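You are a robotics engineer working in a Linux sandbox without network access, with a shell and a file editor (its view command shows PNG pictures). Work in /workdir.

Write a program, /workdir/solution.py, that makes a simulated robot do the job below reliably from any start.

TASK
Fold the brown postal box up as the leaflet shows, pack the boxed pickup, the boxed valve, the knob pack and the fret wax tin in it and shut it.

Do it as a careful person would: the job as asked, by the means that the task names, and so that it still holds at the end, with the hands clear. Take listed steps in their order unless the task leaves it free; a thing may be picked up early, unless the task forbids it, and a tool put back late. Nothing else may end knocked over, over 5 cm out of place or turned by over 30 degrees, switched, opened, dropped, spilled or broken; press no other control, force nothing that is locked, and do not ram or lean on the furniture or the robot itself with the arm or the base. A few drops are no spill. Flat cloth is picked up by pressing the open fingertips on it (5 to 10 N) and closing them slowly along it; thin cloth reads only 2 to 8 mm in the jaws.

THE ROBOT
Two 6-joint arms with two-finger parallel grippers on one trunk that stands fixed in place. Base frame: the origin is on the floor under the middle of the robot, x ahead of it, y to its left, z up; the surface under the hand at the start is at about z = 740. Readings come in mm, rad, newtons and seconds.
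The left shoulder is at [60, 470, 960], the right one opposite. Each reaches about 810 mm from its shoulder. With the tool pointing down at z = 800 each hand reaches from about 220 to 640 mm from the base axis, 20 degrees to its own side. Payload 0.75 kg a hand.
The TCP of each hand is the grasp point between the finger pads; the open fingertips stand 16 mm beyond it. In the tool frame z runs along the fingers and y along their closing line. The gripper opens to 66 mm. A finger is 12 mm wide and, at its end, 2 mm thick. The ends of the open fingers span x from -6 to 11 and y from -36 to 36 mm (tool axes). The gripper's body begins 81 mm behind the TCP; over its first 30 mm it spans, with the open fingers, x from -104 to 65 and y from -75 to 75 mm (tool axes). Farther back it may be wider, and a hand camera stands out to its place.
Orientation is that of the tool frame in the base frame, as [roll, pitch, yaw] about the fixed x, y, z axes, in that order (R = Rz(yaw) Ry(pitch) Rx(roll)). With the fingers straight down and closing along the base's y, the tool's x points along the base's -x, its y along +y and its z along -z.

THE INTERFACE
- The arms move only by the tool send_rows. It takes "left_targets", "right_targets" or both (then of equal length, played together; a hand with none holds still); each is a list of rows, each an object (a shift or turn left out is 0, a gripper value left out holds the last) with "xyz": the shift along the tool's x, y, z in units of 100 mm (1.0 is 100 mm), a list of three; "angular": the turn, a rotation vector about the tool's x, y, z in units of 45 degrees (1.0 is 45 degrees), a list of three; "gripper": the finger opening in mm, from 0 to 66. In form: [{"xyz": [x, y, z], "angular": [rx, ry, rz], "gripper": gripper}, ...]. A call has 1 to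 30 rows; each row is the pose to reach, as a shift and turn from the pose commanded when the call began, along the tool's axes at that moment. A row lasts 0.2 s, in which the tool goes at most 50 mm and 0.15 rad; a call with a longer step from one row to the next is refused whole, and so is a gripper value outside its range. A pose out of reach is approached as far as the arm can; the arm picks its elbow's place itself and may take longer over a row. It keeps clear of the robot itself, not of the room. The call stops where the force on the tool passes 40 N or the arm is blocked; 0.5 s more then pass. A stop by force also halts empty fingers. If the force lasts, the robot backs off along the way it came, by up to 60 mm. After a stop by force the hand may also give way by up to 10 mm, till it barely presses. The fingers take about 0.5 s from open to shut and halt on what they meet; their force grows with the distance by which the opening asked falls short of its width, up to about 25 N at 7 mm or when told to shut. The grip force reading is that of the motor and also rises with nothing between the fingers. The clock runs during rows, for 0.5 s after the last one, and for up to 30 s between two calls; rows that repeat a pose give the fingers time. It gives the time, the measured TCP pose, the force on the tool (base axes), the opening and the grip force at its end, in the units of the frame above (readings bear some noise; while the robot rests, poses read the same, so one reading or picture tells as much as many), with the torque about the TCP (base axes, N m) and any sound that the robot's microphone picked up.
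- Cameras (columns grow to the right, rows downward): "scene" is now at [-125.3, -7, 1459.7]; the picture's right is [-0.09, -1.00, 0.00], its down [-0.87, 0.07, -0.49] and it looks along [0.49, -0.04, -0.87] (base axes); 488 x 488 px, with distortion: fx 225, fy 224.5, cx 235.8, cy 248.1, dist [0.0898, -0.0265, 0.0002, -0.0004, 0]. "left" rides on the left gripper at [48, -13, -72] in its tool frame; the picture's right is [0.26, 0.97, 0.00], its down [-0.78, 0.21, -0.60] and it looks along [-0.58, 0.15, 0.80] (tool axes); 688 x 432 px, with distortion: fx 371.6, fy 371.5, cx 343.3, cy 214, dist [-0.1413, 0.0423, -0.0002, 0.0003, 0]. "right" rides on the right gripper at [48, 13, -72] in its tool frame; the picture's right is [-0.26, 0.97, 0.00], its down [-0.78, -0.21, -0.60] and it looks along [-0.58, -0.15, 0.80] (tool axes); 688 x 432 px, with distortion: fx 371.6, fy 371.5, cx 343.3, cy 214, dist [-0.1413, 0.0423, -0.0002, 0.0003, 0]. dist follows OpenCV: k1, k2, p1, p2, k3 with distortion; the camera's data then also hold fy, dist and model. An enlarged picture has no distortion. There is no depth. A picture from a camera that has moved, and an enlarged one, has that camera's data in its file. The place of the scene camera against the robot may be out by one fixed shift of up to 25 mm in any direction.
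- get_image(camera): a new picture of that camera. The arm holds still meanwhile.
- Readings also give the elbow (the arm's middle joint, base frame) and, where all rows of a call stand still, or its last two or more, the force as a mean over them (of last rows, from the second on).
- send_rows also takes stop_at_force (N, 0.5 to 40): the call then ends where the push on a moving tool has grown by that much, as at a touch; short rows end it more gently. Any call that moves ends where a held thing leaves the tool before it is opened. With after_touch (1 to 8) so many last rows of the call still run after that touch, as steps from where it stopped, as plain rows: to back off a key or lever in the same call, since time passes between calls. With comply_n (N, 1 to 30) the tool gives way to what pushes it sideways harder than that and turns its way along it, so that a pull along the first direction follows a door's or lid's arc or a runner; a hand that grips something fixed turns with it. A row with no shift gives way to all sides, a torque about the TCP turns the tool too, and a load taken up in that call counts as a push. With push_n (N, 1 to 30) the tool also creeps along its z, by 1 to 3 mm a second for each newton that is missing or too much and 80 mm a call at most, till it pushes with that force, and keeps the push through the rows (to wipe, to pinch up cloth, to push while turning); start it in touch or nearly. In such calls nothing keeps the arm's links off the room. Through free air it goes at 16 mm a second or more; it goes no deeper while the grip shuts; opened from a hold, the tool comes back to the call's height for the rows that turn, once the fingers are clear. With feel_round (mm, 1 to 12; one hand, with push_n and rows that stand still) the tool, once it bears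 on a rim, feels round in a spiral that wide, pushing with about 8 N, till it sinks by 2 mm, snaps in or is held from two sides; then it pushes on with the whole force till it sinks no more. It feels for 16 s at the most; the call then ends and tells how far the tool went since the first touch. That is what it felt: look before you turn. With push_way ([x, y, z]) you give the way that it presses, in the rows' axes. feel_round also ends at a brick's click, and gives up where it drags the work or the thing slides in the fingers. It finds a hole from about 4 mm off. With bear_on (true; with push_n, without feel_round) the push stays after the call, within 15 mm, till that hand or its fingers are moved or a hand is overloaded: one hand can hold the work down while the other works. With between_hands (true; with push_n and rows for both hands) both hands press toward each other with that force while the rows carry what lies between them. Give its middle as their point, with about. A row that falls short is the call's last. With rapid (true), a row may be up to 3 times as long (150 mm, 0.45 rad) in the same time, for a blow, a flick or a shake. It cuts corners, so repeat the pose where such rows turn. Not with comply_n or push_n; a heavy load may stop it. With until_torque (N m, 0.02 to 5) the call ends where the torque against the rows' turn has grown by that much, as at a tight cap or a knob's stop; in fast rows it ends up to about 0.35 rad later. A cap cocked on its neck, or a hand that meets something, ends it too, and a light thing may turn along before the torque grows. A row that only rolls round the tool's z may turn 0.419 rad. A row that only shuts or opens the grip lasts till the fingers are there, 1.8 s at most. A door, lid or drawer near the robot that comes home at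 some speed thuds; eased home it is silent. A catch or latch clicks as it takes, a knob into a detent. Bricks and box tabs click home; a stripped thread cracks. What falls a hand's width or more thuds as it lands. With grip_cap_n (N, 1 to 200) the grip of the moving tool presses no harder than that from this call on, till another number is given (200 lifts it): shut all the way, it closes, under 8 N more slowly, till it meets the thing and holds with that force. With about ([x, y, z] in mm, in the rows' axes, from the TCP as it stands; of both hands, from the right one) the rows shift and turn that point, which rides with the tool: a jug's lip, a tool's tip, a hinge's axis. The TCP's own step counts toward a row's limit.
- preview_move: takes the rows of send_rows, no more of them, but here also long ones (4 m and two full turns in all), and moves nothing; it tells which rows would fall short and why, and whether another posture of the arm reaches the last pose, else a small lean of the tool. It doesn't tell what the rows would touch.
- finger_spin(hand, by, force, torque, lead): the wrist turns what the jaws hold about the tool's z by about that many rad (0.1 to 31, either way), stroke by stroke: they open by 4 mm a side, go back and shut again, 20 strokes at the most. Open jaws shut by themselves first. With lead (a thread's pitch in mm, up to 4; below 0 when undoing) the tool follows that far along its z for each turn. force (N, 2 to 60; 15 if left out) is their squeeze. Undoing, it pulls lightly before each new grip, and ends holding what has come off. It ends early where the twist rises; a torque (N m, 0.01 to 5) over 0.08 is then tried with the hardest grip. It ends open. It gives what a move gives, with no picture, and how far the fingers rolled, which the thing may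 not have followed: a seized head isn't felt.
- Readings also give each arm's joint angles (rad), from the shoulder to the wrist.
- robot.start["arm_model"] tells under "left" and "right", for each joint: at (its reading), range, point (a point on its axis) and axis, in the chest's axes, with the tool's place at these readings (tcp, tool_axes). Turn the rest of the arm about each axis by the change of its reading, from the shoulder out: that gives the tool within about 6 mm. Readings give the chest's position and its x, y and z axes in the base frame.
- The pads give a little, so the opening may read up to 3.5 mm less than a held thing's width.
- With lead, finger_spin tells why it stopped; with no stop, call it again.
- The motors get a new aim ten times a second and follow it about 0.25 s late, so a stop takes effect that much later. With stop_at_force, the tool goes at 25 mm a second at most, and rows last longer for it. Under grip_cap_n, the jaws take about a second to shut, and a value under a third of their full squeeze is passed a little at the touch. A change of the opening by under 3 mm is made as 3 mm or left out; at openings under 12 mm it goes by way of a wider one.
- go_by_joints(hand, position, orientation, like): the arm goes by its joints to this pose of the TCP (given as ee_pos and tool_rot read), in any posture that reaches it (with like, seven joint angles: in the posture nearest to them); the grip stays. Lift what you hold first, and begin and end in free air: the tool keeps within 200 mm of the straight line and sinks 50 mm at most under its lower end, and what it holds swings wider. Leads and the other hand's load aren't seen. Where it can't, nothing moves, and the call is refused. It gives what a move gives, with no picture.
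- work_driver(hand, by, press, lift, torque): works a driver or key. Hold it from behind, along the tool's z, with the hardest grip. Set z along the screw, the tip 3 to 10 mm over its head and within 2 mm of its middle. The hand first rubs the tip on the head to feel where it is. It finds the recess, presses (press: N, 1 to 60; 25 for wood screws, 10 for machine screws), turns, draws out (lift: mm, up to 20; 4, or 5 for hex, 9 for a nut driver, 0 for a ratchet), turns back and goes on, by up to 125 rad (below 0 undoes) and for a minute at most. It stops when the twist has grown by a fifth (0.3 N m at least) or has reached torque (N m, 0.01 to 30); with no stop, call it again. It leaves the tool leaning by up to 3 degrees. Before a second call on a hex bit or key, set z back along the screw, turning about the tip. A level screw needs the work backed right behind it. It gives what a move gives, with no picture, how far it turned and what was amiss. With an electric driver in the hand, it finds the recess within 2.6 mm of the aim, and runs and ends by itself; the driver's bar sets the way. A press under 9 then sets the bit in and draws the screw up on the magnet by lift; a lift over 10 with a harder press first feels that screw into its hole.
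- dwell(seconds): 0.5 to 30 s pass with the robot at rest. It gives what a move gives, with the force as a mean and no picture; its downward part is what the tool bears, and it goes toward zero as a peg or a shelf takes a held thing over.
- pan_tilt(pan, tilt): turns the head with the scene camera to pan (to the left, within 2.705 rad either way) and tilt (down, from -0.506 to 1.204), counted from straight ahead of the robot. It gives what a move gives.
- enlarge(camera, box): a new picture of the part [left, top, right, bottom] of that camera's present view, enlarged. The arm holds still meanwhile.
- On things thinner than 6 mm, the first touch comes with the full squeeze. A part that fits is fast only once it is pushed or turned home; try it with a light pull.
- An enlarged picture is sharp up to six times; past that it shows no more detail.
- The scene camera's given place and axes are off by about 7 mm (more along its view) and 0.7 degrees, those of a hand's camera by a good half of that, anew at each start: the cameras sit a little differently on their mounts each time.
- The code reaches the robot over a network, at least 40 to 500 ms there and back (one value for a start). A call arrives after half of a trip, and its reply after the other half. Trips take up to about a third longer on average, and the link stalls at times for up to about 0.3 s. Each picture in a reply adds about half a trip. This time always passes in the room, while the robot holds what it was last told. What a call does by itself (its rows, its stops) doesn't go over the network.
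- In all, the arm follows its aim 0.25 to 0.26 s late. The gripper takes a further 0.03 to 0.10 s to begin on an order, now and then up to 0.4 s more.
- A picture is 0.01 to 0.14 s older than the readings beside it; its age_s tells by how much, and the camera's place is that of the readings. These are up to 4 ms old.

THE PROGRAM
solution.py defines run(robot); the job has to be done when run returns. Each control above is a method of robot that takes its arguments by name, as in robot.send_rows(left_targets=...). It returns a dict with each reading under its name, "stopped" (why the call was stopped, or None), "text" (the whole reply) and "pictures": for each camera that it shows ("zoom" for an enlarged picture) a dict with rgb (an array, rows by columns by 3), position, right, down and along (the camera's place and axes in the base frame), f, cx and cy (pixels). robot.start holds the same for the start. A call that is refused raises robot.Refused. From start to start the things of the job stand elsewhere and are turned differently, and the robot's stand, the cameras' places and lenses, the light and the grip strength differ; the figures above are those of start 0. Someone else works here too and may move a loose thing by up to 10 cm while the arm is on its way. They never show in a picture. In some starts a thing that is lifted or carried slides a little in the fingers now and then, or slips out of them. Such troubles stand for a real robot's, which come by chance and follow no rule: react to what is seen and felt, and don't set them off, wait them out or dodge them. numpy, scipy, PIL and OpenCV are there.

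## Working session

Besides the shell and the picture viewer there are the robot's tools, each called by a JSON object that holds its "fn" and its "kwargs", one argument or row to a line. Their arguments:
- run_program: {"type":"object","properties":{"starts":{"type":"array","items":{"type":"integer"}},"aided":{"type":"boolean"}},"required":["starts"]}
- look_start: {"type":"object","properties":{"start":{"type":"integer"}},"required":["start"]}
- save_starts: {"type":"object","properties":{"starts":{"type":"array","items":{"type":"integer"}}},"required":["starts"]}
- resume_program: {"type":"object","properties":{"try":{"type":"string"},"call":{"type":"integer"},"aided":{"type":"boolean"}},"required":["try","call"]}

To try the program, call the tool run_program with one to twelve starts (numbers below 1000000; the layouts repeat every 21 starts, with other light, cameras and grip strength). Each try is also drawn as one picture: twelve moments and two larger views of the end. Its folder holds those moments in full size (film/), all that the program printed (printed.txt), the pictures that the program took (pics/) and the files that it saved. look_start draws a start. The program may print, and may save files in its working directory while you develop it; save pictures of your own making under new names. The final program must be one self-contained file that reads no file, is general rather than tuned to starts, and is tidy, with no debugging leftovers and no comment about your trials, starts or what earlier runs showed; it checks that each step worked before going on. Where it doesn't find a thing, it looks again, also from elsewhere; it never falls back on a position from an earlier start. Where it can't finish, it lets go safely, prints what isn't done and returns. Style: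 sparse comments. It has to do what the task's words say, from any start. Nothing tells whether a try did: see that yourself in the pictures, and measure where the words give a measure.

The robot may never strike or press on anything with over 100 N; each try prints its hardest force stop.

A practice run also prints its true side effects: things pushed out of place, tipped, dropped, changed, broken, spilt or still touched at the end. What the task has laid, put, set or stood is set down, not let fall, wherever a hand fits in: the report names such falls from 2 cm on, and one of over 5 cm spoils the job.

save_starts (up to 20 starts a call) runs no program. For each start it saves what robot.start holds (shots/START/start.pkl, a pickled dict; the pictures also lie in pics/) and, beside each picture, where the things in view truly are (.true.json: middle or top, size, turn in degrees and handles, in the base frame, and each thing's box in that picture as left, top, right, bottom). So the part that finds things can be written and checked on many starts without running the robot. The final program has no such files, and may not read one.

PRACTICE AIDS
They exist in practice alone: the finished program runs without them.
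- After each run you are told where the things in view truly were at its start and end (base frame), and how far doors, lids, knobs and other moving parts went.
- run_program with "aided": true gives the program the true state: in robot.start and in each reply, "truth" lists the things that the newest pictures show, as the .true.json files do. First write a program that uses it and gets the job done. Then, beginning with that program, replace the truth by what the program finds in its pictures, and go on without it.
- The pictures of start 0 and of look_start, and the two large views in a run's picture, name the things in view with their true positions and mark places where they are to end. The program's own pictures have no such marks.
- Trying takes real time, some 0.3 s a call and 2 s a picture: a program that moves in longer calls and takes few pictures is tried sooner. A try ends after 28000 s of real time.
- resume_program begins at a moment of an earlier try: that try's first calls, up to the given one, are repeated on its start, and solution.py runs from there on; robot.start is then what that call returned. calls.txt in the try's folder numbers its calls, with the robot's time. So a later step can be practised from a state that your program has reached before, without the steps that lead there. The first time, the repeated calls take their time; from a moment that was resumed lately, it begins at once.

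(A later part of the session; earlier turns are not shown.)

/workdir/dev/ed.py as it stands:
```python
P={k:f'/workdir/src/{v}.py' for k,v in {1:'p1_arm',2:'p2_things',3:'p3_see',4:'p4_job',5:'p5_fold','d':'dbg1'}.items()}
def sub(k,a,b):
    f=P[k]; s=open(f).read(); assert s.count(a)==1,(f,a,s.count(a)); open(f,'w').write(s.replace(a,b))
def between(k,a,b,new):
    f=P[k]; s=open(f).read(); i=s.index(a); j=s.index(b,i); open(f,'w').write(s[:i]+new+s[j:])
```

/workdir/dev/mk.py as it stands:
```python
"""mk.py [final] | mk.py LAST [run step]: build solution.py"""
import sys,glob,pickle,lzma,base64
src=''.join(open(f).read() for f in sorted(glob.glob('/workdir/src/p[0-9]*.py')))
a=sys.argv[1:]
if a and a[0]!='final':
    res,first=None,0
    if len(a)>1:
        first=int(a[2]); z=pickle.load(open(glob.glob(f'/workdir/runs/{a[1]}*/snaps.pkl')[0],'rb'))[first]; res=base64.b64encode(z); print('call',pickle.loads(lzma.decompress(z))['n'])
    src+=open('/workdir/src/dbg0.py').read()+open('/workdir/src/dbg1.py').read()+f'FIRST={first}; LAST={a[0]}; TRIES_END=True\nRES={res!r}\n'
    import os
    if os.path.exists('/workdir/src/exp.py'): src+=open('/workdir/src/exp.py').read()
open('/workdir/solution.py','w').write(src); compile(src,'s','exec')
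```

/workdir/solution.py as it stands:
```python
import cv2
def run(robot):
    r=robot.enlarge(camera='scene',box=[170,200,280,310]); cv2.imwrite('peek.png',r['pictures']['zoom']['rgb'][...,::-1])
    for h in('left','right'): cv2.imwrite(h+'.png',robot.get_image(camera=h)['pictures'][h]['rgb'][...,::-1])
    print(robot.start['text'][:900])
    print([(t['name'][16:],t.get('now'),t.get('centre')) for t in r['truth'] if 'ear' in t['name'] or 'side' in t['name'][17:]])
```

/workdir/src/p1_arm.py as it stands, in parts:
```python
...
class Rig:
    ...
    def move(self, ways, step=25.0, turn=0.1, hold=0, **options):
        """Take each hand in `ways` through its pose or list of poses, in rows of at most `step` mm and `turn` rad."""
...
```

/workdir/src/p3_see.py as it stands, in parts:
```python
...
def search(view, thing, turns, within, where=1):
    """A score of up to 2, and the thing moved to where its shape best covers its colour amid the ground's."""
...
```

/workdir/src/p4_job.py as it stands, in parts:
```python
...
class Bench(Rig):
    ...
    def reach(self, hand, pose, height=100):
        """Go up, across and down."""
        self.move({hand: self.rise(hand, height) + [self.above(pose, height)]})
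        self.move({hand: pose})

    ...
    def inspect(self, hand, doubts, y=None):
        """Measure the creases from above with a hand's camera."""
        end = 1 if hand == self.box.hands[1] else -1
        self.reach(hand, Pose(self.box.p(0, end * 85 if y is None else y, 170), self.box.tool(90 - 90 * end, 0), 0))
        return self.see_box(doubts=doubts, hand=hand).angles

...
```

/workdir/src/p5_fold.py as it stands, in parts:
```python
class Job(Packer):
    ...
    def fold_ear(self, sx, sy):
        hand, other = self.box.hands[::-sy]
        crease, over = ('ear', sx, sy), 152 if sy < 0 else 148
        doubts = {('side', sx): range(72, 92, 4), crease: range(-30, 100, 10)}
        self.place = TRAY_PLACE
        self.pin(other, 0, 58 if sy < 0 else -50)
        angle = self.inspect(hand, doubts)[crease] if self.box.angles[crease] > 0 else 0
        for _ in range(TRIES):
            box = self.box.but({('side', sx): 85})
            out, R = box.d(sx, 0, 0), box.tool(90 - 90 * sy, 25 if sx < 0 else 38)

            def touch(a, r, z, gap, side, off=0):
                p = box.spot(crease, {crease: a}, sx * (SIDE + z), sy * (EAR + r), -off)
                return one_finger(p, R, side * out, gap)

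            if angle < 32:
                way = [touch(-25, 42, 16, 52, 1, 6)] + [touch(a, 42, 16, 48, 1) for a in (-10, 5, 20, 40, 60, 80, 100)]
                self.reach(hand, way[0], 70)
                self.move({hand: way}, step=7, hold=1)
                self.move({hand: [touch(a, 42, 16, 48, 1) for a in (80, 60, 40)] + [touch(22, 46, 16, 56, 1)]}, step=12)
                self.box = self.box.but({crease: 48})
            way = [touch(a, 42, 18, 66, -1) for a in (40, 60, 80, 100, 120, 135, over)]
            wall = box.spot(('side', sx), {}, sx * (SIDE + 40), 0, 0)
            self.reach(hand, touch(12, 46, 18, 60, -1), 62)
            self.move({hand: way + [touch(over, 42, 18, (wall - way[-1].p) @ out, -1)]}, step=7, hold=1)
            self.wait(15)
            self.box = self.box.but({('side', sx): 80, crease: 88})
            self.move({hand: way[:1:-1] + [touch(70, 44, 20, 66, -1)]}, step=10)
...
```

View /workdir/pics/m.png

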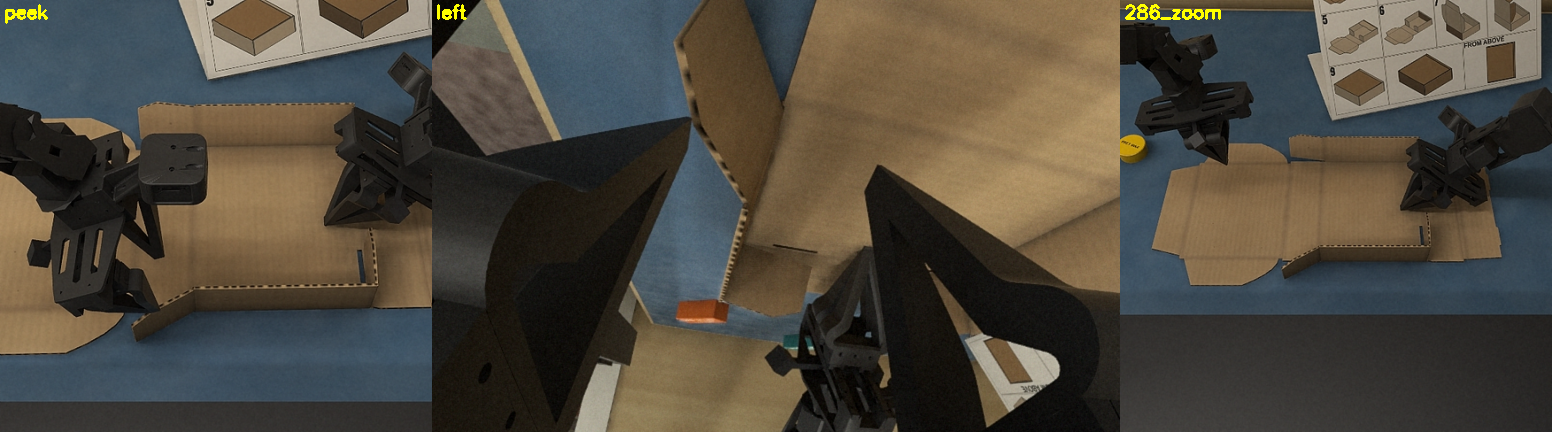

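```bash
cd /workdir; cp keep/final_061.py solution.py
for r in runs/051_start{45,48,50,51,55,60,61} runs/055_*; do echo $r; grep -E "SEE inspect:[0-9]+<fold_side" $r/log.txt | sed -E 's/.*err\[[^]]*\] [-0-9.]+//' | tail -1;  grep -E "SEE inspect:[0-9]+<fold_ear" $r/log.txt | sed -E 's/.*err\[[^]]*\] [-0-9.]+//' | sed -n 2p; done
```

```text
runs/051_start45
 s+=87 e+-=-8 e++=-8 s-=90 e--=-23(-21) e-+=-23 
 s+=80 e+-=88(92) e++=-8 s-=81 e--=91 e-+=-23(-21) 
runs/051_start48
 s+=87 e+-=-8(-10) e++=-8(-10) s-=91 e--=-26(-23) e-+=-25(-23) 
 s+=80 e+-=88(90) e++=-8(-10) s-=82 e--=92(90) e-+=-25(-23) 
runs/051_start50
 s+=87 e+-=-10 e++=-12 s-=90 e--=-25(-23) e-+=-24 
 s+=81 e+-=88(90) e++=-12 s-=82 e--=90 e-+=-24 
runs/051_start51
 s+=87(85) e+-=-9 e++=-21(-8) s-=91(89) e--=-28 e-+=-29(-25) 
 s+=79 e+-=88(90) e++=-21(-8) s-=83 e--=94(92) e-+=-29(-25) 
runs/051_start55
 s+=88(86) e+-=-12 e++=-11 s-=90 e--=-24 e-+=-24 
 s+=80 e+-=88(90) e++=-11 s-=82 e--=93(91) e-+=-24 
runs/051_start60
 s+=87 e+-=-9 e++=-9 s-=92 e--=-31 e-+=-30(-28) 
 s+=80(78) e+-=88(90) e++=-9 s-=84 e--=91 e-+=-30(-28) 
runs/051_start61
 s+=88 e+-=-11 e++=-10(-12) s-=89 e--=-22 e-+=-21 
 s+=81 e+-=88(92) e++=-10(-12) s-=79 e--=91 e-+=-21 
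runs/055_start42
192 SEE inspect:828<fold_side:1197 [419.5 -33.7] -1.7  s+=87 e+-=-10 e++=-9 s-=91 e--=-28 e-+=-27 
251 SEE inspect:828<fold_ear:1230 [399.1 -32. ] -0.4  s+=80 e+-=88 e++=-9 s-=84 e--=91 e-+=-27 
runs/055_start64
 s+=88 e+-=-10(-13) e++=-11(-13) s-=90 e--=-24 e-+=-24 
 s+=81(79) e+-=88(90) e++=-11 s-=82 e--=92 e-+=-24 
runs/055_start65
 s+=87 e+-=-8(-10) e++=-10 s-=91 e--=-27 e-+=-27 
 s+=80 e+-=88(90) e++=-10 s-=83 e--=91 e-+=-27 
runs/055_start67
 s+=88 e+-=-12 e++=-12 s-=90 e--=-23 e-+=-23 
 s+=81 e+-=88(90) e++=-12 s-=82 e--=92(90) e-+=-23 
runs/055_start69
 s+=87 e+-=-8 e++=-10 s-=90 e--=-25 e-+=-22 
 s+=80(78) e+-=88 e++=-10 s-=82 e--=93(90) e-+=-22 
runs/055_start70
 s+=88 e+-=-11 e++=-11 s-=92 e--=-28 e-+=-29(-27) 
 s+=80 e+-=88(90) e++=-11 s-=84 e--=90 e-+=-29(-27) 
```

```bash
cd /workdir; grep -B9 go_by runs/061_start110/calls.txt | awk '$1>100{printf "%s:%s:%s  ",$1,$2,$4} /--/{print ""}'; echo; cd dev; python3 - <<'EOF'
from ed import *
sub(5,"""        doubts = {('side', sx): range(72, 92, 4), crease: range(-30, 100, 10)}
""","""        doubts = {('side', sx): range(72, 92, 4), crease: range(-40, 100, 10)}
""")
sub(5,"""        angle = self.inspect(hand, doubts)[crease] if self.box.angles[crease] > 0 else 0
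""","""        angle = (self.inspect(hand, doubts) if self.box.angles[crease] > 0 else self.box.angles)[crease]
""")
sub(5,"""                way = [touch(-25, 42, 16, 52, 1, 6)] + [touch(a, 42, 16, 48, 1) for a in (-10, 5, 20, 40, 60, 80, 100)]
                self.reach(hand, way[0], 70)
                self.move({hand: way}, step=7, hold=1)
""","""                way = [touch(a, 42, 16, 48, 1) for a in (-10, 5, 20, 40, 60, 80, 100) if a > angle]
                self.reach(hand, touch(angle - 15, 46, 16, 66, 1, 20), 70)
                self.move({hand: [touch(angle, 42, 16, 52, 1, 4)] + way}, step=7, hold=1)
""")
EOF
python3 mk.py final; timeout 500 python3 fake2.py 3 | grep -E "fold_ear|The box|Not done|calls" | cut -c1-200 | head -50
```

```text
223:468.6:enlarge  224:471.1:send_rows  225:472.5:send_rows  226:472.6:enlarge  227:474.0:send_rows  228:475.9:send_rows  229:476.0:enlarge  230:480.4:send_rows  231:481.9:send_rows  232:482.7:go_by_joints  233:483.6:go_by_joints  
240:497.8:enlarge  241:500.3:send_rows  242:501.7:send_rows  243:501.8:enlarge  244:503.3:send_rows  245:505.1:send_rows  246:505.2:enlarge  247:510.2:send_rows  248:511.6:send_rows  249:513.0:go_by_joints  250:513.8:go_by_joints  
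257:528.3:enlarge  258:530.8:send_rows  259:532.2:send_rows  260:532.3:enlarge  261:533.8:send_rows  262:535.6:send_rows  263:535.7:enlarge  264:540.7:send_rows  265:542.1:send_rows  266:543.0:go_by_joints  267:543.8:go_by_joints  
   fold_ear:1229 | r.fing-e+-:-1
   fold_ear:1230 | r.fing-e+-:0
   fold_ear:1235 | r.fing-s+:2 r.fing-e+-:-1
   fold_ear:1238 | r.fing-e+-:-1
   fold_ear:1229 | r.fing-e--:-1
   fold_ear:1230 | r.fing-e--:0
   fold_ear:1235 | r.fing-s-:2 r.fing-e--:-1
   fold_ear:1238 | r.fing-e--:-1
   reach:761 < inspect:831 < fold_ear:1239 | r.fing-e--:3
   fold_ear:1229 | l.fing-e-+:-1
   fold_ear:1235 | l.fing-s-:-1 l.fing-e-+:-1
   fold_ear:1238 | l.fing-e-+:-1
   reach:761 < inspect:831 < fold_ear:1239 | l.fing-e-+:3
   fold_ear:1229 | l.fing-e++:-1
   fold_ear:1235 | l.fing-s+:-1 l.fing-e++:-1
   fold_ear:1238 | l.fing-e++:-1
The box is folded, packed and shut.
calls 331 rows 2859
```

```bash
cd /workdir/dev; cat > errs.py <<'EOF'
import sys,glob,re,collections,numpy as np
D=collections.defaultdict(list)
for pre in sys.argv[1:]:
  for f in sorted(glob.glob(f'/workdir/runs/{pre}*/log.txt')):
    step=None
    for l in open(f):
        m=re.search(r'==== STEP (\d+)',l)
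        if m: step=int(m[1])
        m=re.match(r'(\d+)   m (\S+) (.*)',l)
        if not m: continue
        for h,p,e,F in re.findall(r'([lr]) \[([^\]]*)\] e\[([^\]]*)\] g\S+ F\[([^\]]*)\]',m[3]):
            e=np.array(e.split(),float); D[(m[2])].append((np.linalg.norm(e),e,f.split('/')[-2],m[1],step,p))
for k,v in sorted(D.items(),key=lambda kv:-max(x[0] for x in kv[1]))[:22]:
    v.sort(key=lambda x:-x[0]); print(f'{k:34s} n={len(v):3d} med={np.median([x[0] for x in v]):.1f} 2nd={v[min(1,len(v)-1)][0]:.1f} max={v[0][0]:.1f}',v[0][1],v[0][2],'call',v[0][3],'step',v[0][4],'at',v[0][5])
EOF
python3 errs.py 055; python3 mk.py 18
```

```text
fold_side:1194<logged:1608         n= 72 med=9.0 2nd=24.1 max=24.8 [14.   2.7 20.3] 055_start65 call 138 step 2 at  55. -50.   1.
scoop:1159<fold_side:1177          n= 13 med=7.6 2nd=9.5 max=23.4 [-19.3   7.  -11.2] 055_start67 call 108 step 2 at 133. -10.  37.
roll_front:1315<fold_front:1347    n= 12 med=8.2 2nd=15.4 max=16.3 [ 4.6  1.2 15.6] 055_start65 call 315 step 9 at  60. -70.  23.
fold_side:1190<logged:1608         n= 12 med=7.7 2nd=11.8 max=12.6 [ 9.5 -3.4  7.6] 055_start67 call 117 step 2 at  67. -50.  31.
seat_front:1328<fold_front:1348    n=  6 med=10.2 2nd=10.5 max=11.8 [ 0.7  2.8 11.4] 055_start42 call 335 step 9 at  60. -78.  24.
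seat_front:1333<fold_front:1348    n= 21 med=8.6 2nd=10.3 max=10.6 [2.8 2.4 9.9] 055_start42 call 337 step 9 at  60. -78.  24.
drag:898<square_up:865             n= 32 med=5.9 2nd=9.1 max=9.1 [ 7.7  4.9 -0.6] 055_start65 call 192 step 4 at -14. 311.   3.
shut:1471<logged:1608              n= 60 med=2.4 2nd=8.1 max=8.5 [ 3.1 -1.3  7.8] 055_start65 call 510 step 18 at   8. -48. 105.
swing:761<aside:770                n= 97 med=2.2 2nd=6.5 max=7.4 [-0.4  1.4 -7.3] 055_start69 call 518 step 18 at   8. -43. 120.
shut:1480<logged:1608              n=  6 med=4.7 2nd=7.0 max=7.4 [-0.6  0.7 -7.3] 055_start69 call 515 step 18 at   8. -43. 114.
seat_front:1337<fold_front:1348    n=  6 med=4.3 2nd=6.2 max=7.1 [3.7 1.6 5.9] 055_start42 call 345 step 9 at  60. -78.  24.
crease_inner_wall:1271<fold_front:1345 n=  6 med=3.5 2nd=4.8 max=6.9 [ 3.4 -6.  -0.1] 055_start64 call 279 step 9 at    0. -186.    2.
transit:286<bring:1045             n= 34 med=3.1 2nd=6.1 max=6.3 [-0.8 -2.3 -5.8] 055_start67 call 408 step 14 at  48.  10. 100.
fold_ear:1226<logged:1608          n= 24 med=2.4 2nd=4.8 max=6.1 [-0.8  1.7 -5.8] 055_start42 call 282 step 7 at 75. 43. 21.
bring:1044<carry:1022              n= 34 med=2.1 2nd=5.7 max=6.0 [-2.8 -1.9 -5. ] 055_start70 call 175 step 4 at 114. 353. 100.
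lower:1051<carry:1025              n= 33 med=3.1 2nd=5.9 max=6.0 [-0.4  0.3 -6. ] 055_start42 call 431 step 14 at  48.  10. 100.
roll_front:1313<fold_front:1347    n=  6 med=4.2 2nd=4.7 max=5.8 [ 2.5 -4.3 -2.9] 055_start67 call 296 step 9 at  60. -86.  51.
reach:758<fold_side:1189           n= 12 med=2.2 2nd=3.0 max=5.7 [ 0.6 -2.9 -4.9] 055_start64 call 114 step 2 at 158. -50.  10.
let_go:1058<carry:1035             n= 33 med=3.2 2nd=5.5 max=5.7 [-1.5  1.8 -5.2] 055_start69 call 434 step 15 at  4. 20. 84.
reach:757<nudge_sides:1243         n= 12 med=3.1 2nd=5.0 max=5.7 [-0.2  2.  -5.3] 055_start64 call 252 step 8 at 125.  30.  75.
reach:757<scoop:1155               n= 24 med=1.6 2nd=4.7 max=5.6 [-1.  -2.1 -5.1] 055_start64 call 107 step 2 at 156. -10. 100.
carry:1013<pack:1134               n= 27 med=1.7 2nd=3.3 max=5.5 [ 3.7 -0.2  4.1] 055_start69 call 388 step 14 at -29. 484.   9.
```

{"fn": "run_program", "kwargs": {
  "starts": [105,110,114,115,116,117,118,119],
  "aided": true
}}

```text
start 105: the program ran to its end; ended at 1123 s after 436 calls; force stops 0; side effects: none; picture: runs/063_start105/film.png
truly, at the start (base frame, mm): brown postal box middle [436.0, -85.0, 741.0], turned 2.0 degrees; boxed pickup middle [492.0, -532.0, 752.0], turned 61.0 degrees; brown postal box inside top [436.0, -83.0, 743.0], turned 2.0 degrees; boxed valve middle [292.0, -380.0, 753.0], turned 47.0 degrees; knob pack middle [282.0, 264.0, 751.0], turned 91.0 degrees; fret wax tin middle [428.0, 317.0, 750.0], turned -113.0 degrees; brown postal box left lid wing middle [316.0, 125.0, 741.0], turned to 0.0 degrees (shut 90.0, open 0.0); brown postal box left back ear middle [309.0, 18.0, 741.0], turned to 0.0 degrees (shut 90.0, open 0.0); brown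 postal box lid middle [428.0, 126.0, 741.0], turned to 0.0 degrees (shut 90.0, open 0.0); brown postal box back wall middle [432.0, 23.0, 741.0], turned to -0.0 degrees (shut 90.0, open 0.0); brown postal box inner wall middle [443.0, -252.0, 741.0], turned to -0.0 degrees (shut 90.0, open 0.0); brown postal box lid flap middle [424.0, 225.0, 741.0], turned to 0.0 degrees (shut 90.0, open 0.0); brown postal box left side middle [313.0, -90.0, 741.0], turned to 0.0 degrees (shut 90.0, open 0.0); brown postal box wall top middle [442.0, -223.0, 741.0], turned to -0.0 degrees (shut 90.0, open 0.0); brown postal box front wall middle [440.0, -193.0, 741.0], turned to -0.0 degrees (shut 90.0, open 0.0); brown postal box right lid wing middle [540.0, 134.0, 741.0], turned to 0.0 degrees (shut 90.0, open 0.0)
truly, at the end (base frame, mm): brown postal box middle [409.0, -27.0, 741.0], turned 0.0 degrees; boxed pickup middle [492.0, -532.0, 752.0], turned 61.0 degrees; brown postal box inside top [409.0, -25.0, 743.0], turned 0.0 degrees; boxed valve middle [292.0, -380.0, 753.0], turned 47.0 degrees; knob pack middle [368.0, 445.0, 751.0], turned 120.0 degrees; fret wax tin middle [519.0, 372.0, 750.0], turned -113.0 degrees; brown postal box wall top middle [409.0, -105.0, 795.0], turned to 89.5 degrees (shut 90.0, open 0.0); brown postal box inner wall middle [409.0, -101.0, 768.0], turned to 89.8 degrees (shut 90.0, open 0.0); brown postal box front wall middle [409.0, -109.0, 768.0], turned to 89.5 degrees (shut 90.0, open 0.0); brown postal box left front ear middle [341.0, -105.0, 768.0], turned to 89.6 degrees (shut 90.0, open 0.0); brown postal box right side middle [505.0, -27.0, 768.0], turned to 89.2 degrees (shut 90.0, open 0.0); brown postal box left side middle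 [312.0, -27.0, 768.0], turned to 89.7 degrees (shut 90.0, open 0.0); brown postal box right back ear middle [476.0, 53.0, 768.0], turned to 87.4 degrees (shut 90.0, open 0.0); brown postal box left back ear middle [341.0, 52.0, 768.0], turned to 88.3 degrees (shut 90.0, open 0.0); brown postal box lid flap middle [408.0, 251.0, 843.0], turned to 24.0 degrees (shut 90.0, open 0.0); brown postal box back wall middle [409.0, 81.0, 743.0], turned to 4.0 degrees (shut 90.0, open 0.0)
truly, parts that move: brown postal box left lid wing turns from 90 (shut) to 0 (open) degrees: 0 at the start, 0 to 0.1 on the way, 0 at the end; brown postal box left back ear turns from 90 (shut) to 0 (open) degrees: 0 at the start, -63.5 to 154.1 on the way, 88.3 at the end; brown postal box lid turns from 90 (shut) to 0 (open) degrees: 0 at the start, -0.1 to 28.4 on the way, 13.8 at the end; brown postal box back wall turns from 90 (shut) to 0 (open) degrees: -0 at the start, -1.5 to 5.8 on the way, 4 at the end; brown postal box inner wall turns from 90 (shut) to 0 (open) degrees: -0 at the start, -0 to 132.1 on the way, 89.8 at the end; brown postal box lid flap turns from 90 (shut) to 0 (open) degrees: 0 at the start, 0 to 51.3 on the way, 24 at the end; brown postal box left side turns from 90 (shut) to 0 (open) degrees: 0 at the start, 0 to 156.5 on the way, 89.7 at the end; brown postal box wall top turns from 90 (shut) to 0 (open) degrees: -0 at the start, -0.2 to 91.5 on the way, 89.5 at the end
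raise the back wall: the back wall has not come up
raise the back wall: the back wall has not come up
raise the back wall: the back wall has not come up
raise the back wall: the back wall has not come up
GAVE UP at 10 raise the back wall

start 110: the program ran to its end; ended at 1139 s after 506 calls; force stops 0; side effects: none; picture: runs/063_start110/film.png
truly, at the start (base frame, mm): brown postal box middle [444.0, -43.0, 741.0], turned 29.0 degrees; boxed pickup middle [383.0, -380.0, 752.0], turned -9.0 degrees; brown postal box inside top [443.0, -42.0, 743.0], turned 29.0 degrees; boxed valve middle [557.0, -446.0, 753.0], turned -97.0 degrees; knob pack middle [526.0, 279.0, 751.0], turned -14.0 degrees; fret wax tin middle [525.0, 382.0, 750.0], turned 53.0 degrees; brown postal box left front ear middle [390.0, -197.0, 741.0], turned to -0.0 degrees (shut 90.0, open 0.0); brown postal box inner wall middle [527.0, -189.0, 741.0], turned to -0.0 degrees (shut 90.0, open 0.0); brown postal box wall top middle [512.0, -164.0, 741.0], turned to -0.0 degrees (shut 90.0, open 0.0); brown postal box front wall middle [498.0, -138.0, 741.0], turned to -0.0 degrees (shut 90.0, open 0.0); brown postal box lid middle [340.0, 141.0, 741.0], turned to -0.0 degrees (shut 90.0, open 0.0); brown postal box back wall middle [391.0, 51.0, 741.0], turned to -0.0 degrees (shut 90.0, open 0.0); brown postal box left side middle [337.0, -104.0, 741.0], turned to 0.0 degrees (shut 90.0, open 0.0); brown postal box left lid wing middle [241.0, 88.0, 741.0], turned to 0.0 degrees (shut 90.0, open 0.0); brown postal box lid flap middle [292.0, 226.0, 741.0], turned to 0.0 degrees (shut 90.0, open 0.0); brown postal box left back ear middle [284.0, -10.0, 741.0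], turned to 0.0 degrees (shut 90.0, open 0.0)
truly, at the end (base frame, mm): brown postal box middle [410.0, -25.0, 741.0], turned 0.0 degrees; fret wax tin middle [366.0, -54.0, 753.0], turned -37.0 degrees; brown postal box wall top middle [411.0, -104.0, 795.0], turned to 86.3 degrees (shut 90.0, open 0.0); brown postal box front wall middle [411.0, -107.0, 768.0], turned to 89.5 degrees (shut 90.0, open 0.0); brown postal box inner wall middle [411.0, -100.0, 769.0], turned to 92.9 degrees (shut 90.0, open 0.0); brown postal box lid flap middle [411.0, -95.0, 766.0], turned to 85.4 degrees (shut 90.0, open 0.0); brown postal box back wall middle [410.0, 57.0, 768.0], turned to 88.1 degrees (shut 90.0, open 0.0)
truly, parts that move: brown postal box left front ear turns from 90 (shut) to 0 (open) degrees: -0 at the start, -53.5 to 157 on the way, 89.6 at the end; brown postal box inner wall turns from 90 (shut) to 0 (open) degrees: -0 at the start, -0 to 127.2 on the way, 92.9 at the end; brown postal box wall top turns from 90 (shut) to 0 (open) degrees: -0 at the start, -0.1 to 88.5 on the way, 86.3 at the end; brown postal box front wall turns from 90 (shut) to 0 (open) degrees: -0 at the start, -0.1 to 90.5 on the way, 89.5 at the end; brown postal box lid turns from 90 (shut) to 0 (open) degrees: -0 at the start, -0.1 to 94.4 on the way, 94.4 at the end; brown postal box back wall turns from 90 (shut) to 0 (open) degrees: -0 at the start, -1.5 to 90.5 on the way, 88.1 at the end; brown postal box left side turns from 90 (shut) to 0 (open) degrees: 0 at the start, 0 to 153.4 on the way, 89.8 at the end; brown postal box left lid wing turns from 90 (shut) to 0 (open) degrees: 0 at the start, -0.2 to 143.5 on the way, 88.1 at the end
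ALL DONE

start 114: the program ran to its end; ended at 1308 s after 511 calls; force stops 0; side effects: none; picture: runs/063_start114/film.png
truly, at the start (base frame, mm): brown postal box middle [444.0, -95.0, 741.0], turned 8.0 degrees; boxed pickup middle [516.0, -432.0, 752.0], turned 54.0 degrees; brown postal box inside top [444.0, -93.0, 743.0], turned 8.0 degrees; boxed valve middle [452.0, -350.0, 753.0], turned -175.0 degrees; knob pack middle [548.0, 350.0, 751.0], turned -88.0 degrees; fret wax tin middle [415.0, 296.0, 750.0], turned -13.0 degrees; brown postal box left front ear middle [337.0, -219.0, 741.0], turned to -0.0 degrees (shut 90.0, open 0.0); brown postal box front wall middle [459.0, -202.0, 741.0], turned to -0.0 degrees (shut 90.0, open 0.0); brown postal box wall top middle [463.0, -232.0, 741.0], turned to -0.0 degrees (shut 90.0, open 0.0); brown postal box left side middle [322.0, -112.0, 741.0], turned to 0.0 degrees (shut 90.0, open 0.0); brown postal box inner wall middle [468.0, -261.0, 741.0], turned to -0.0 degrees (shut 90.0, open 0.0); brown postal box left back ear middle [307.0, -6.0, 741.0], turned to 0.0 degrees (shut 90.0, open 0.0); brown postal box left lid wing middle [302.0, 102.0, 741.0], turned to 0.0 degrees (shut 90.0, open 0.0); brown postal box right front ear middle [581.0, -184.0, 741.0], turned to -0.0 degrees (shut 90.0, open 0.0); brown postal box back wall middle [428.0, 12.0, 741.0], turned to -0.0 degrees (shut 90.0, open 0.0); brown postal box right side middle [566.0, -77.0, 741.0], turned to 0.0 degrees (shut 90.0, open 0.0)
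truly, at the end (base frame, mm): brown postal box middle [417.0, -28.0, 741.0], turned 1.0 degrees; fret wax tin middle [374.0, -57.0, 753.0], turned 105.0 degrees; brown postal box wall top middle [419.0, -106.0, 795.0], turned to 89.3 degrees (shut 90.0, open 0.0); brown postal box front wall middle [419.0, -110.0, 768.0], turned to 89.5 degrees (shut 90.0, open 0.0); brown postal box inner wall middle [419.0, -103.0, 769.0], turned to 90.0 degrees (shut 90.0, open 0.0); brown postal box lid flap middle [419.0, -98.0, 766.0], turned to 85.1 degrees (shut 90.0, open 0.0); brown postal box left back ear middle [349.0, 49.0, 768.0], turned to 89.5 degrees (shut 90.0, open 0.0); brown postal box back wall middle [416.0, 55.0, 768.0], turned to 87.8 degrees (shut 90.0, open 0.0)
truly, parts that move: brown postal box left front ear turns from 90 (shut) to 0 (open) degrees: -0 at the start, -43.9 to 157.2 on the way, 89.6 at the end; brown postal box front wall turns from 90 (shut) to 0 (open) degrees: -0 at the start, -0.1 to 90.5 on the way, 89.5 at the end; brown postal box wall top turns from 90 (shut) to 0 (open) degrees: -0 at the start, -0.1 to 91.4 on the way, 89.3 at the end; brown postal box left side turns from 90 (shut) to 0 (open) degrees: 0 at the start, 0 to 150.5 on the way, 89.7 at the end; brown postal box inner wall turns from 90 (shut) to 0 (open) degrees: -0 at the start, -0 to 124.9 on the way, 90 at the end; brown postal box left back ear turns from 90 (shut) to 0 (open) degrees: 0 at the start, -43.9 to 153.3 on the way, 89.5 at the end; brown postal box left lid wing turns from 90 (shut) to 0 (open) degrees: 0 at the start, -0.4 to 143.9 on the way, 88.1 at the end; brown postal box right front ear turns from 90 (shut) to 0 (open) degrees: -0 at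 the start, -21.9 to 155.9 on the way, 89.6 at the end
ALL DONE

start 115: the program ran to its end; ended at 1191 s after 536 calls; force stops 0; side effects: none; picture: runs/063_start115/film.png
truly, at the start (base frame, mm): brown postal box middle [499.0, -30.0, 741.0], turned 5.0 degrees; boxed pickup middle [411.0, -354.0, 752.0], turned -58.0 degrees; brown postal box inside top [499.0, -28.0, 743.0], turned 5.0 degrees; boxed valve middle [561.0, -351.0, 753.0], turned -93.0 degrees; knob pack middle [276.0, 232.0, 751.0], turned 84.0 degrees; fret wax tin middle [329.0, 379.0, 750.0], turned 80.0 degrees; brown postal box inner wall middle [514.0, -196.0, 741.0], turned to -0.0 degrees (shut 90.0, open 0.0); brown postal box wall top middle [511.0, -167.0, 741.0], turned to -0.0 degrees (shut 90.0, open 0.0); brown postal box front wall middle [509.0, -137.0, 741.0], turned to -0.0 degrees (shut 90.0, open 0.0); brown postal box left front ear middle [386.0, -147.0, 741.0], turned to -0.0 degrees (shut 90.0, open 0.0); brown postal box left lid wing middle [368.0, 174.0, 741.0], turned to 0.0 degrees (shut 90.0, open 0.0); brown postal box right front ear middle [631.0, -126.0, 741.0], turned to -0.0 degrees (shut 90.0, open 0.0); brown postal box left back ear middle [367.0, 67.0, 741.0], turned to 0.0 degrees (shut 90.0, open 0.0); brown postal box left side middle [377.0, -40.0, 741.0], turned to 0.0 degrees (shut 90.0, open 0.0); brown postal box lid middle [481.0, 181.0, 741.0], turned to 0.0 degrees (shut 90.0, open 0.0); brown postal box back wall middle [490.0, 78.0, 741.0], turned to -0.0 degrees (shut 90.0, open 0.0)
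truly, at the end (base frame, mm): brown postal box middle [414.0, -26.0, 741.0], turned 1.0 degrees; fret wax tin middle [369.0, -61.0, 753.0], turned 171.0 degrees; brown postal box wall top middle [415.0, -104.0, 795.0], turned to 89.4 degrees (shut 90.0, open 0.0); brown postal box front wall middle [415.0, -108.0, 768.0], turned to 89.5 degrees (shut 90.0, open 0.0); brown postal box inner wall middle [415.0, -101.0, 768.0], turned to 89.9 degrees (shut 90.0, open 0.0); brown postal box lid flap middle [415.0, -96.0, 766.0], turned to 85.5 degrees (shut 90.0, open 0.0); brown postal box left back ear middle [345.0, 51.0, 768.0], turned to 89.5 degrees (shut 90.0, open 0.0); brown postal box back wall middle [412.0, 56.0, 768.0], turned to 88.1 degrees (shut 90.0, open 0.0)
truly, parts that move: brown postal box inner wall turns from 90 (shut) to 0 (open) degrees: -0 at the start, -0 to 127.3 on the way, 89.9 at the end; brown postal box wall top turns from 90 (shut) to 0 (open) degrees: -0 at the start, -0.1 to 91.7 on the way, 89.4 at the end; brown postal box front wall turns from 90 (shut) to 0 (open) degrees: -0 at the start, -0.1 to 90.5 on the way, 89.5 at the end; brown postal box left front ear turns from 90 (shut) to 0 (open) degrees: -0 at the start, -44.4 to 157 on the way, 89.6 at the end; brown postal box left lid wing turns from 90 (shut) to 0 (open) degrees: 0 at the start, 0 to 143.7 on the way, 88.1 at the end; brown postal box right front ear turns from 90 (shut) to 0 (open) degrees: -0 at the start, -24.6 to 156.5 on the way, 89.6 at the end; brown postal box left back ear turns from 90 (shut) to 0 (open) degrees: 0 at the start, -44.3 to 152.5 on the way, 89.5 at the end; brown postal box left side turns from 90 (shut) to 0 (open) degrees: 0 at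 the start, 0 to 150.6 on the way, 89.7 at the end
ALL DONE

start 116: the program ran to its end; ended at 1211 s after 560 calls; force stops 0; side effects: none; picture: runs/063_start116/film.png
truly, at the start (base frame, mm): brown postal box middle [366.0, -77.0, 741.0], turned -15.0 degrees; boxed pickup middle [559.0, -363.0, 752.0], turned -169.0 degrees; brown postal box inside top [367.0, -75.0, 743.0], turned -15.0 degrees; boxed valve middle [388.0, -371.0, 753.0], turned -46.0 degrees; knob pack middle [432.0, 383.0, 751.0], turned -138.0 degrees; fret wax tin middle [646.0, 202.0, 750.0], turned 54.0 degrees; brown postal box left lid wing middle [313.0, 160.0, 741.0], turned to 0.0 degrees (shut 90.0, open 0.0); brown postal box left back ear middle [275.0, 59.0, 741.0], turned to 0.0 degrees (shut 90.0, open 0.0); brown postal box lid middle [421.0, 127.0, 741.0], turned to 0.0 degrees (shut 90.0, open 0.0); brown postal box back wall middle [394.0, 28.0, 741.0], turned to -0.0 degrees (shut 90.0, open 0.0); brown postal box inner wall middle [323.0, -239.0, 741.0], turned to -0.0 degrees (shut 90.0, open 0.0); brown postal box wall top middle [330.0, -210.0, 741.0], turned to -0.0 degrees (shut 90.0, open 0.0); brown postal box front wall middle [338.0, -181.0, 741.0], turned to -0.0 degrees (shut 90.0, open 0.0); brown postal box lid flap middle [447.0, 222.0, 741.0], turned to 0.0 degrees (shut 90.0, open 0.0); brown postal box right front ear middle [457.0, -212.0, 741.0], turned to -0.0 degrees (shut 90.0, open 0.0); brown postal box left side middle [247.0, -45.0, 741.0], turned to 0.0 degrees (shut 90.0, open 0.0)
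truly, at the end (base frame, mm): brown postal box middle [416.0, -31.0, 741.0], turned 2.0 degrees; fret wax tin middle [372.0, -69.0, 753.0], turned -5.0 degrees; brown postal box wall top middle [418.0, -110.0, 795.0], turned to 83.6 degrees (shut 90.0, open 0.0); brown postal box front wall middle [418.0, -113.0, 768.0], turned to 89.5 degrees (shut 90.0, open 0.0); brown postal box inner wall middle [418.0, -106.0, 769.0], turned to 95.6 degrees (shut 90.0, open 0.0); brown postal box lid flap middle [418.0, -102.0, 766.0], turned to 85.1 degrees (shut 90.0, open 0.0); brown postal box left back ear middle [346.0, 45.0, 768.0], turned to 89.5 degrees (shut 90.0, open 0.0); brown postal box back wall middle [413.0, 51.0, 768.0], turned to 87.8 degrees (shut 90.0, open 0.0)
truly, parts that move: brown postal box left lid wing turns from 90 (shut) to 0 (open) degrees: 0 at the start, 0 to 143.2 on the way, 88.1 at the end; brown postal box left back ear turns from 90 (shut) to 0 (open) degrees: 0 at the start, -54.4 to 152.1 on the way, 89.5 at the end; brown postal box lid turns from 90 (shut) to 0 (open) degrees: 0 at the start, -0.1 to 94.7 on the way, 94.7 at the end; brown postal box back wall turns from 90 (shut) to 0 (open) degrees: -0 at the start, -1.8 to 90.5 on the way, 87.8 at the end; brown postal box inner wall turns from 90 (shut) to 0 (open) degrees: -0 at the start, -0 to 126.3 on the way, 95.6 at the end; brown postal box wall top turns from 90 (shut) to 0 (open) degrees: -0 at the start, -0.1 to 85.6 on the way, 83.6 at the end; brown postal box front wall turns from 90 (shut) to 0 (open) degrees: -0 at the start, -0.1 to 90.5 on the way, 89.5 at the end; brown postal box lid flap turns from 90 (shut) to 0 (open) degrees: 0 at the start, -22.7 to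 131.4 on the way, 85.1 at the end
ALL DONE

start 117: the program ran to its end; ended at 1176 s after 536 calls; force stops 0; side effects: none; picture: runs/063_start117/film.png
truly, at the start (base frame, mm): brown postal box middle [447.0, -55.0, 741.0], turned -2.0 degrees; boxed pickup middle [345.0, -297.0, 752.0], turned 110.0 degrees; brown postal box inside top [447.0, -53.0, 743.0], turned -2.0 degrees; boxed valve middle [567.0, -454.0, 753.0], turned -95.0 degrees; knob pack middle [717.0, 265.0, 751.0], turned -80.0 degrees; fret wax tin middle [537.0, 440.0, 750.0], turned 95.0 degrees; brown postal box left front ear middle [320.0, -159.0, 741.0], turned to -0.0 degrees (shut 90.0, open 0.0); brown postal box wall top middle [442.0, -193.0, 741.0], turned to -0.0 degrees (shut 90.0, open 0.0); brown postal box inner wall middle [441.0, -222.0, 741.0], turned to -0.0 degrees (shut 90.0, open 0.0); brown postal box front wall middle [443.0, -163.0, 741.0], turned to -0.0 degrees (shut 90.0, open 0.0); brown postal box left back ear middle [327.0, 56.0, 741.0], turned to 0.0 degrees (shut 90.0, open 0.0); brown postal box left lid wing middle [341.0, 163.0, 741.0], turned to 0.0 degrees (shut 90.0, open 0.0); brown postal box left side middle [324.0, -51.0, 741.0], turned to 0.0 degrees (shut 90.0, open 0.0); brown postal box back wall middle [450.0, 53.0, 741.0], turned to -0.0 degrees (shut 90.0, open 0.0); brown postal box lid middle [453.0, 156.0, 741.0], turned to 0.0 degrees (shut 90.0, open 0.0); brown postal box right front ear middle [566.0, -166.0, 741.0], turned to -0.0 degrees (shut 90.0, open 0.0)
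truly, at the end (base frame, mm): brown postal box middle [408.0, -29.0, 741.0], turned 1.0 degrees; fret wax tin middle [364.0, -55.0, 753.0], turned -24.0 degrees; brown postal box wall top middle [409.0, -107.0, 795.0], turned to 82.1 degrees (shut 90.0, open 0.0); brown postal box left front ear middle [342.0, -108.0, 768.0], turned to 89.6 degrees (shut 90.0, open 0.0); brown postal box front wall middle [409.0, -110.0, 768.0], turned to 89.5 degrees (shut 90.0, open 0.0); brown postal box inner wall middle [409.0, -103.0, 769.0], turned to 97.1 degrees (shut 90.0, open 0.0); brown postal box lid flap middle [409.0, -99.0, 766.0], turned to 85.2 degrees (shut 90.0, open 0.0); brown postal box left back ear middle [339.0, 49.0, 768.0], turned to 89.5 degrees (shut 90.0, open 0.0); brown postal box back wall middle [406.0, 54.0, 768.0], turned to 87.9 degrees (shut 90.0, open 0.0)
truly, parts that move: brown postal box left front ear turns from 90 (shut) to 0 (open) degrees: -0 at the start, -51.5 to 157.1 on the way, 89.6 at the end; brown postal box wall top turns from 90 (shut) to 0 (open) degrees: -0 at the start, -0.1 to 84.2 on the way, 82.1 at the end; brown postal box inner wall turns from 90 (shut) to 0 (open) degrees: -0 at the start, -0 to 124.7 on the way, 97.1 at the end; brown postal box front wall turns from 90 (shut) to 0 (open) degrees: -0 at the start, -0.1 to 90.5 on the way, 89.5 at the end; brown postal box left back ear turns from 90 (shut) to 0 (open) degrees: 0 at the start, -51.5 to 153 on the way, 89.5 at the end; brown postal box left lid wing turns from 90 (shut) to 0 (open) degrees: 0 at the start, -0.3 to 143.2 on the way, 88.1 at the end; brown postal box left side turns from 90 (shut) to 0 (open) degrees: 0 at the start, 0 to 153 on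 the way, 89.7 at the end; brown postal box back wall turns from 90 (shut) to 0 (open) degrees: -0 at the start, -1.6 to 90.5 on the way, 87.9 at the end
ALL DONE

start 118: the program ran to its end; ended at 1335 s after 529 calls; force stops 0; side effects: none; picture: runs/063_start118/film.png
truly, at the start (base frame, mm): brown postal box middle [395.0, -166.0, 741.0], turned 29.0 degrees; boxed pickup middle [306.0, -493.0, 752.0], turned -126.0 degrees; brown postal box inside top [394.0, -164.0, 743.0], turned 29.0 degrees; boxed valve middle [434.0, -445.0, 753.0], turned 13.0 degrees; knob pack middle [417.0, 361.0, 751.0], turned 60.0 degrees; fret wax tin middle [574.0, 140.0, 750.0], turned -140.0 degrees; brown postal box left front ear middle [339.0, -319.0, 741.0], turned to -0.0 degrees (shut 90.0, open 0.0); brown postal box lid middle [294.0, 20.0, 741.0], turned to 0.0 degrees (shut 90.0, open 0.0); brown postal box left side middle [287.0, -225.0, 741.0], turned to 0.0 degrees (shut 90.0, open 0.0); brown postal box lid flap middle [246.0, 106.0, 741.0], turned to 0.0 degrees (shut 90.0, open 0.0); brown postal box wall top middle [462.0, -287.0, 741.0], turned to -0.0 degrees (shut 90.0, open 0.0); brown postal box front wall middle [447.0, -261.0, 741.0], turned to -0.0 degrees (shut 90.0, open 0.0); brown postal box left lid wing middle [194.0, -32.0, 741.0], turned to 0.0 degrees (shut 90.0, open 0.0); brown postal box right lid wing middle [391.0, 77.0, 741.0], turned to 0.0 degrees (shut 90.0, open 0.0); brown postal box inner wall middle [476.0, -313.0, 741.0], turned to -0.0 degrees (shut 90.0, open 0.0); brown postal box back wall middle [343.0, -71.0, 741.0], turned to -0.0 degrees (shut 90.0, open 0.0)
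truly, at the end (base frame, mm): brown postal box middle [407.0, -17.0, 741.0], turned 0.0 degrees; fret wax tin middle [363.0, -45.0, 753.0], turned -165.0 degrees; brown postal box wall top middle [407.0, -95.0, 795.0], turned to 85.8 degrees (shut 90.0, open 0.0); brown postal box front wall middle [407.0, -99.0, 768.0], turned to 89.5 degrees (shut 90.0, open 0.0); brown postal box inner wall middle [407.0, -92.0, 769.0], turned to 93.4 degrees (shut 90.0, open 0.0); brown postal box lid flap middle [407.0, -87.0, 766.0], turned to 85.1 degrees (shut 90.0, open 0.0); brown postal box left back ear middle [339.0, 61.0, 768.0], turned to 89.6 degrees (shut 90.0, open 0.0); brown postal box back wall middle [406.0, 66.0, 768.0], turned to 87.8 degrees (shut 90.0, open 0.0)
truly, parts that move: brown postal box left front ear turns from 90 (shut) to 0 (open) degrees: -0 at the start, -51.8 to 157 on the way, 89.6 at the end; brown postal box lid turns from 90 (shut) to 0 (open) degrees: 0 at the start, -0.1 to 94.7 on the way, 94.7 at the end; brown postal box left side turns from 90 (shut) to 0 (open) degrees: 0 at the start, 0 to 153 on the way, 89.7 at the end; brown postal box lid flap turns from 90 (shut) to 0 (open) degrees: 0 at the start, -23.6 to 131.5 on the way, 85.1 at the end; brown postal box wall top turns from 90 (shut) to 0 (open) degrees: -0 at the start, -0.1 to 88.1 on the way, 85.8 at the end; brown postal box front wall turns from 90 (shut) to 0 (open) degrees: -0 at the start, -0.1 to 90.5 on the way, 89.5 at the end; brown postal box left lid wing turns from 90 (shut) to 0 (open) degrees: 0 at the start, 0 to 143.3 on the way, 88.1 at the end; brown postal box right lid wing turns from 90 (shut) to 0 (open) degrees: 0 at the start, 0 to 145.3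 on the way, 88.1 at the end
ALL DONE

start 119: the program ran to its end; ended at 1752 s after 811 calls; force stops 0; side effects: none; picture: runs/063_start119/film.png
truly, at the start (base frame, mm): brown postal box middle [347.0, -11.0, 741.0], turned -37.0 degrees; boxed pickup middle [532.0, -417.0, 752.0], turned -107.0 degrees; brown postal box inside top [348.0, -10.0, 743.0], turned -37.0 degrees; boxed valve middle [310.0, -322.0, 753.0], turned 32.0 degrees; knob pack middle [386.0, 337.0, 751.0], turned -110.0 degrees; fret wax tin middle [608.0, 346.0, 750.0], turned 130.0 degrees; brown postal box front wall middle [282.0, -97.0, 741.0], turned to -0.0 degrees (shut 90.0, open 0.0); brown postal box right front ear middle [380.0, -171.0, 741.0], turned to -0.0 degrees (shut 90.0, open 0.0); brown postal box wall top middle [263.0, -121.0, 741.0], turned to -0.0 degrees (shut 90.0, open 0.0); brown postal box inner wall middle [246.0, -145.0, 741.0], turned to -0.0 degrees (shut 90.0, open 0.0); brown postal box right side middle [445.0, -86.0, 741.0], turned to 0.0 degrees (shut 90.0, open 0.0); brown postal box left back ear middle [315.0, 149.0, 741.0], turned to 0.0 degrees (shut 90.0, open 0.0); brown postal box left side middle [249.0, 63.0, 741.0], turned to 0.0 degrees (shut 90.0, open 0.0); brown postal box back wall middle [413.0, 75.0, 741.0], turned to -0.0 degrees (shut 90.0, open 0.0); brown postal box right back ear middle [510.0, 0.0, 741.0], turned to 0.0 degrees (shut 90.0, open 0.0); brown postal box left lid wing middle [388.0, 228.0, 741.0], turned to 0.0 degrees (shut 90.0, open 0.0)
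truly, at the end (base frame, mm): brown postal box middle [402.0, -41.0, 741.0], turned 0.0 degrees; boxed pickup middle [532.0, -417.0, 752.0], turned -107.0 degrees; brown postal box inside top [402.0, -39.0, 743.0], turned 0.0 degrees; boxed valve middle [310.0, -322.0, 753.0], turned 32.0 degrees; knob pack middle [377.0, 436.0, 751.0], turned -180.0 degrees; fret wax tin middle [608.0, 346.0, 750.0], turned 130.0 degrees; brown postal box left back ear middle [305.0, 67.0, 768.0], turned to 0.2 degrees (shut 90.0, open 0.0); brown postal box inner wall middle [401.0, -208.0, 743.0], turned to 0.2 degrees (shut 90.0, open 0.0); brown postal box back wall middle [403.0, 67.0, 742.0], turned to 0.0 degrees (shut 90.0, open 0.0); brown postal box right back ear middle [474.0, 51.0, 768.0], turned to 61.8 degrees (shut 90.0, open 0.0); brown postal box wall top middle [401.0, -179.0, 742.0], turned to 0.4 degrees (shut 90.0, open 0.0); brown postal box left side middle [304.0, -40.0, 768.0], turned to 86.9 degrees (shut 90.0, open 0.0); brown postal box front wall middle [402.0, -149.0, 742.0], turned to 0.7 degrees (shut 90.0, open 0.0); brown postal box left front ear middle [333.0, -121.0, 770.0], turned to 85.8 degrees (shut 90.0, open 0.0); brown postal box right front ear middle [469.0, -122.0, 768.0], turned to 85.2 degrees (shut 90.0, open 0.0); brown postal box right side middle [499.0, -42.0, 768.0], turned to 89.6 degrees (shut 90.0, open 0.0)
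truly, parts that move: brown postal box front wall turns from 90 (shut) to 0 (open) degrees: -0 at the start, -0 to 1 on the way, 0.7 at the end; brown postal box right front ear turns from 90 (shut) to 0 (open) degrees: -0 at the start, -45.5 to 151.4 on the way, 85.2 at the end; brown postal box wall top turns from 90 (shut) to 0 (open) degrees: -0 at the start, -0.2 to 0.5 on the way, 0.4 at the end; brown postal box inner wall turns from 90 (shut) to 0 (open) degrees: -0 at the start, -0 to 0.3 on the way, 0.2 at the end; brown postal box right side turns from 90 (shut) to 0 (open) degrees: 0 at the start, -0.1 to 151.4 on the way, 89.6 at the end; brown postal box left back ear turns from 90 (shut) to 0 (open) degrees: 0 at the start, -27.9 to 0.9 on the way, 0.2 at the end; brown postal box left side turns from 90 (shut) to 0 (open) degrees: 0 at the start, 0 to 146.9 on the way, 86.9 at the end; brown postal box back wall turns from 90 (shut) to 0 (open) degrees: -0 at the start, -0.8 to 0.2 on the way, 0 at the end
fold a side up: go_by_joints was refused: it found no way there; nothing moved
drawing back: go_by_joints was refused: it found no way there; nothing moved
fold a side up: a side stands at 15 degrees
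fold a side up: a side stands at 15 degrees
fold a side up: a side stands at 16 degrees
fold an ear in: the left hand cannot reach [500.  -0. 762.]
roll the front wall over: the edge slips off the finger
roll the front wall over: the edge slips off the finger
roll the front wall over: the edge slips off the finger
roll the front wall over: the edge slips off the finger
GAVE UP at 9 roll the front wall over
```

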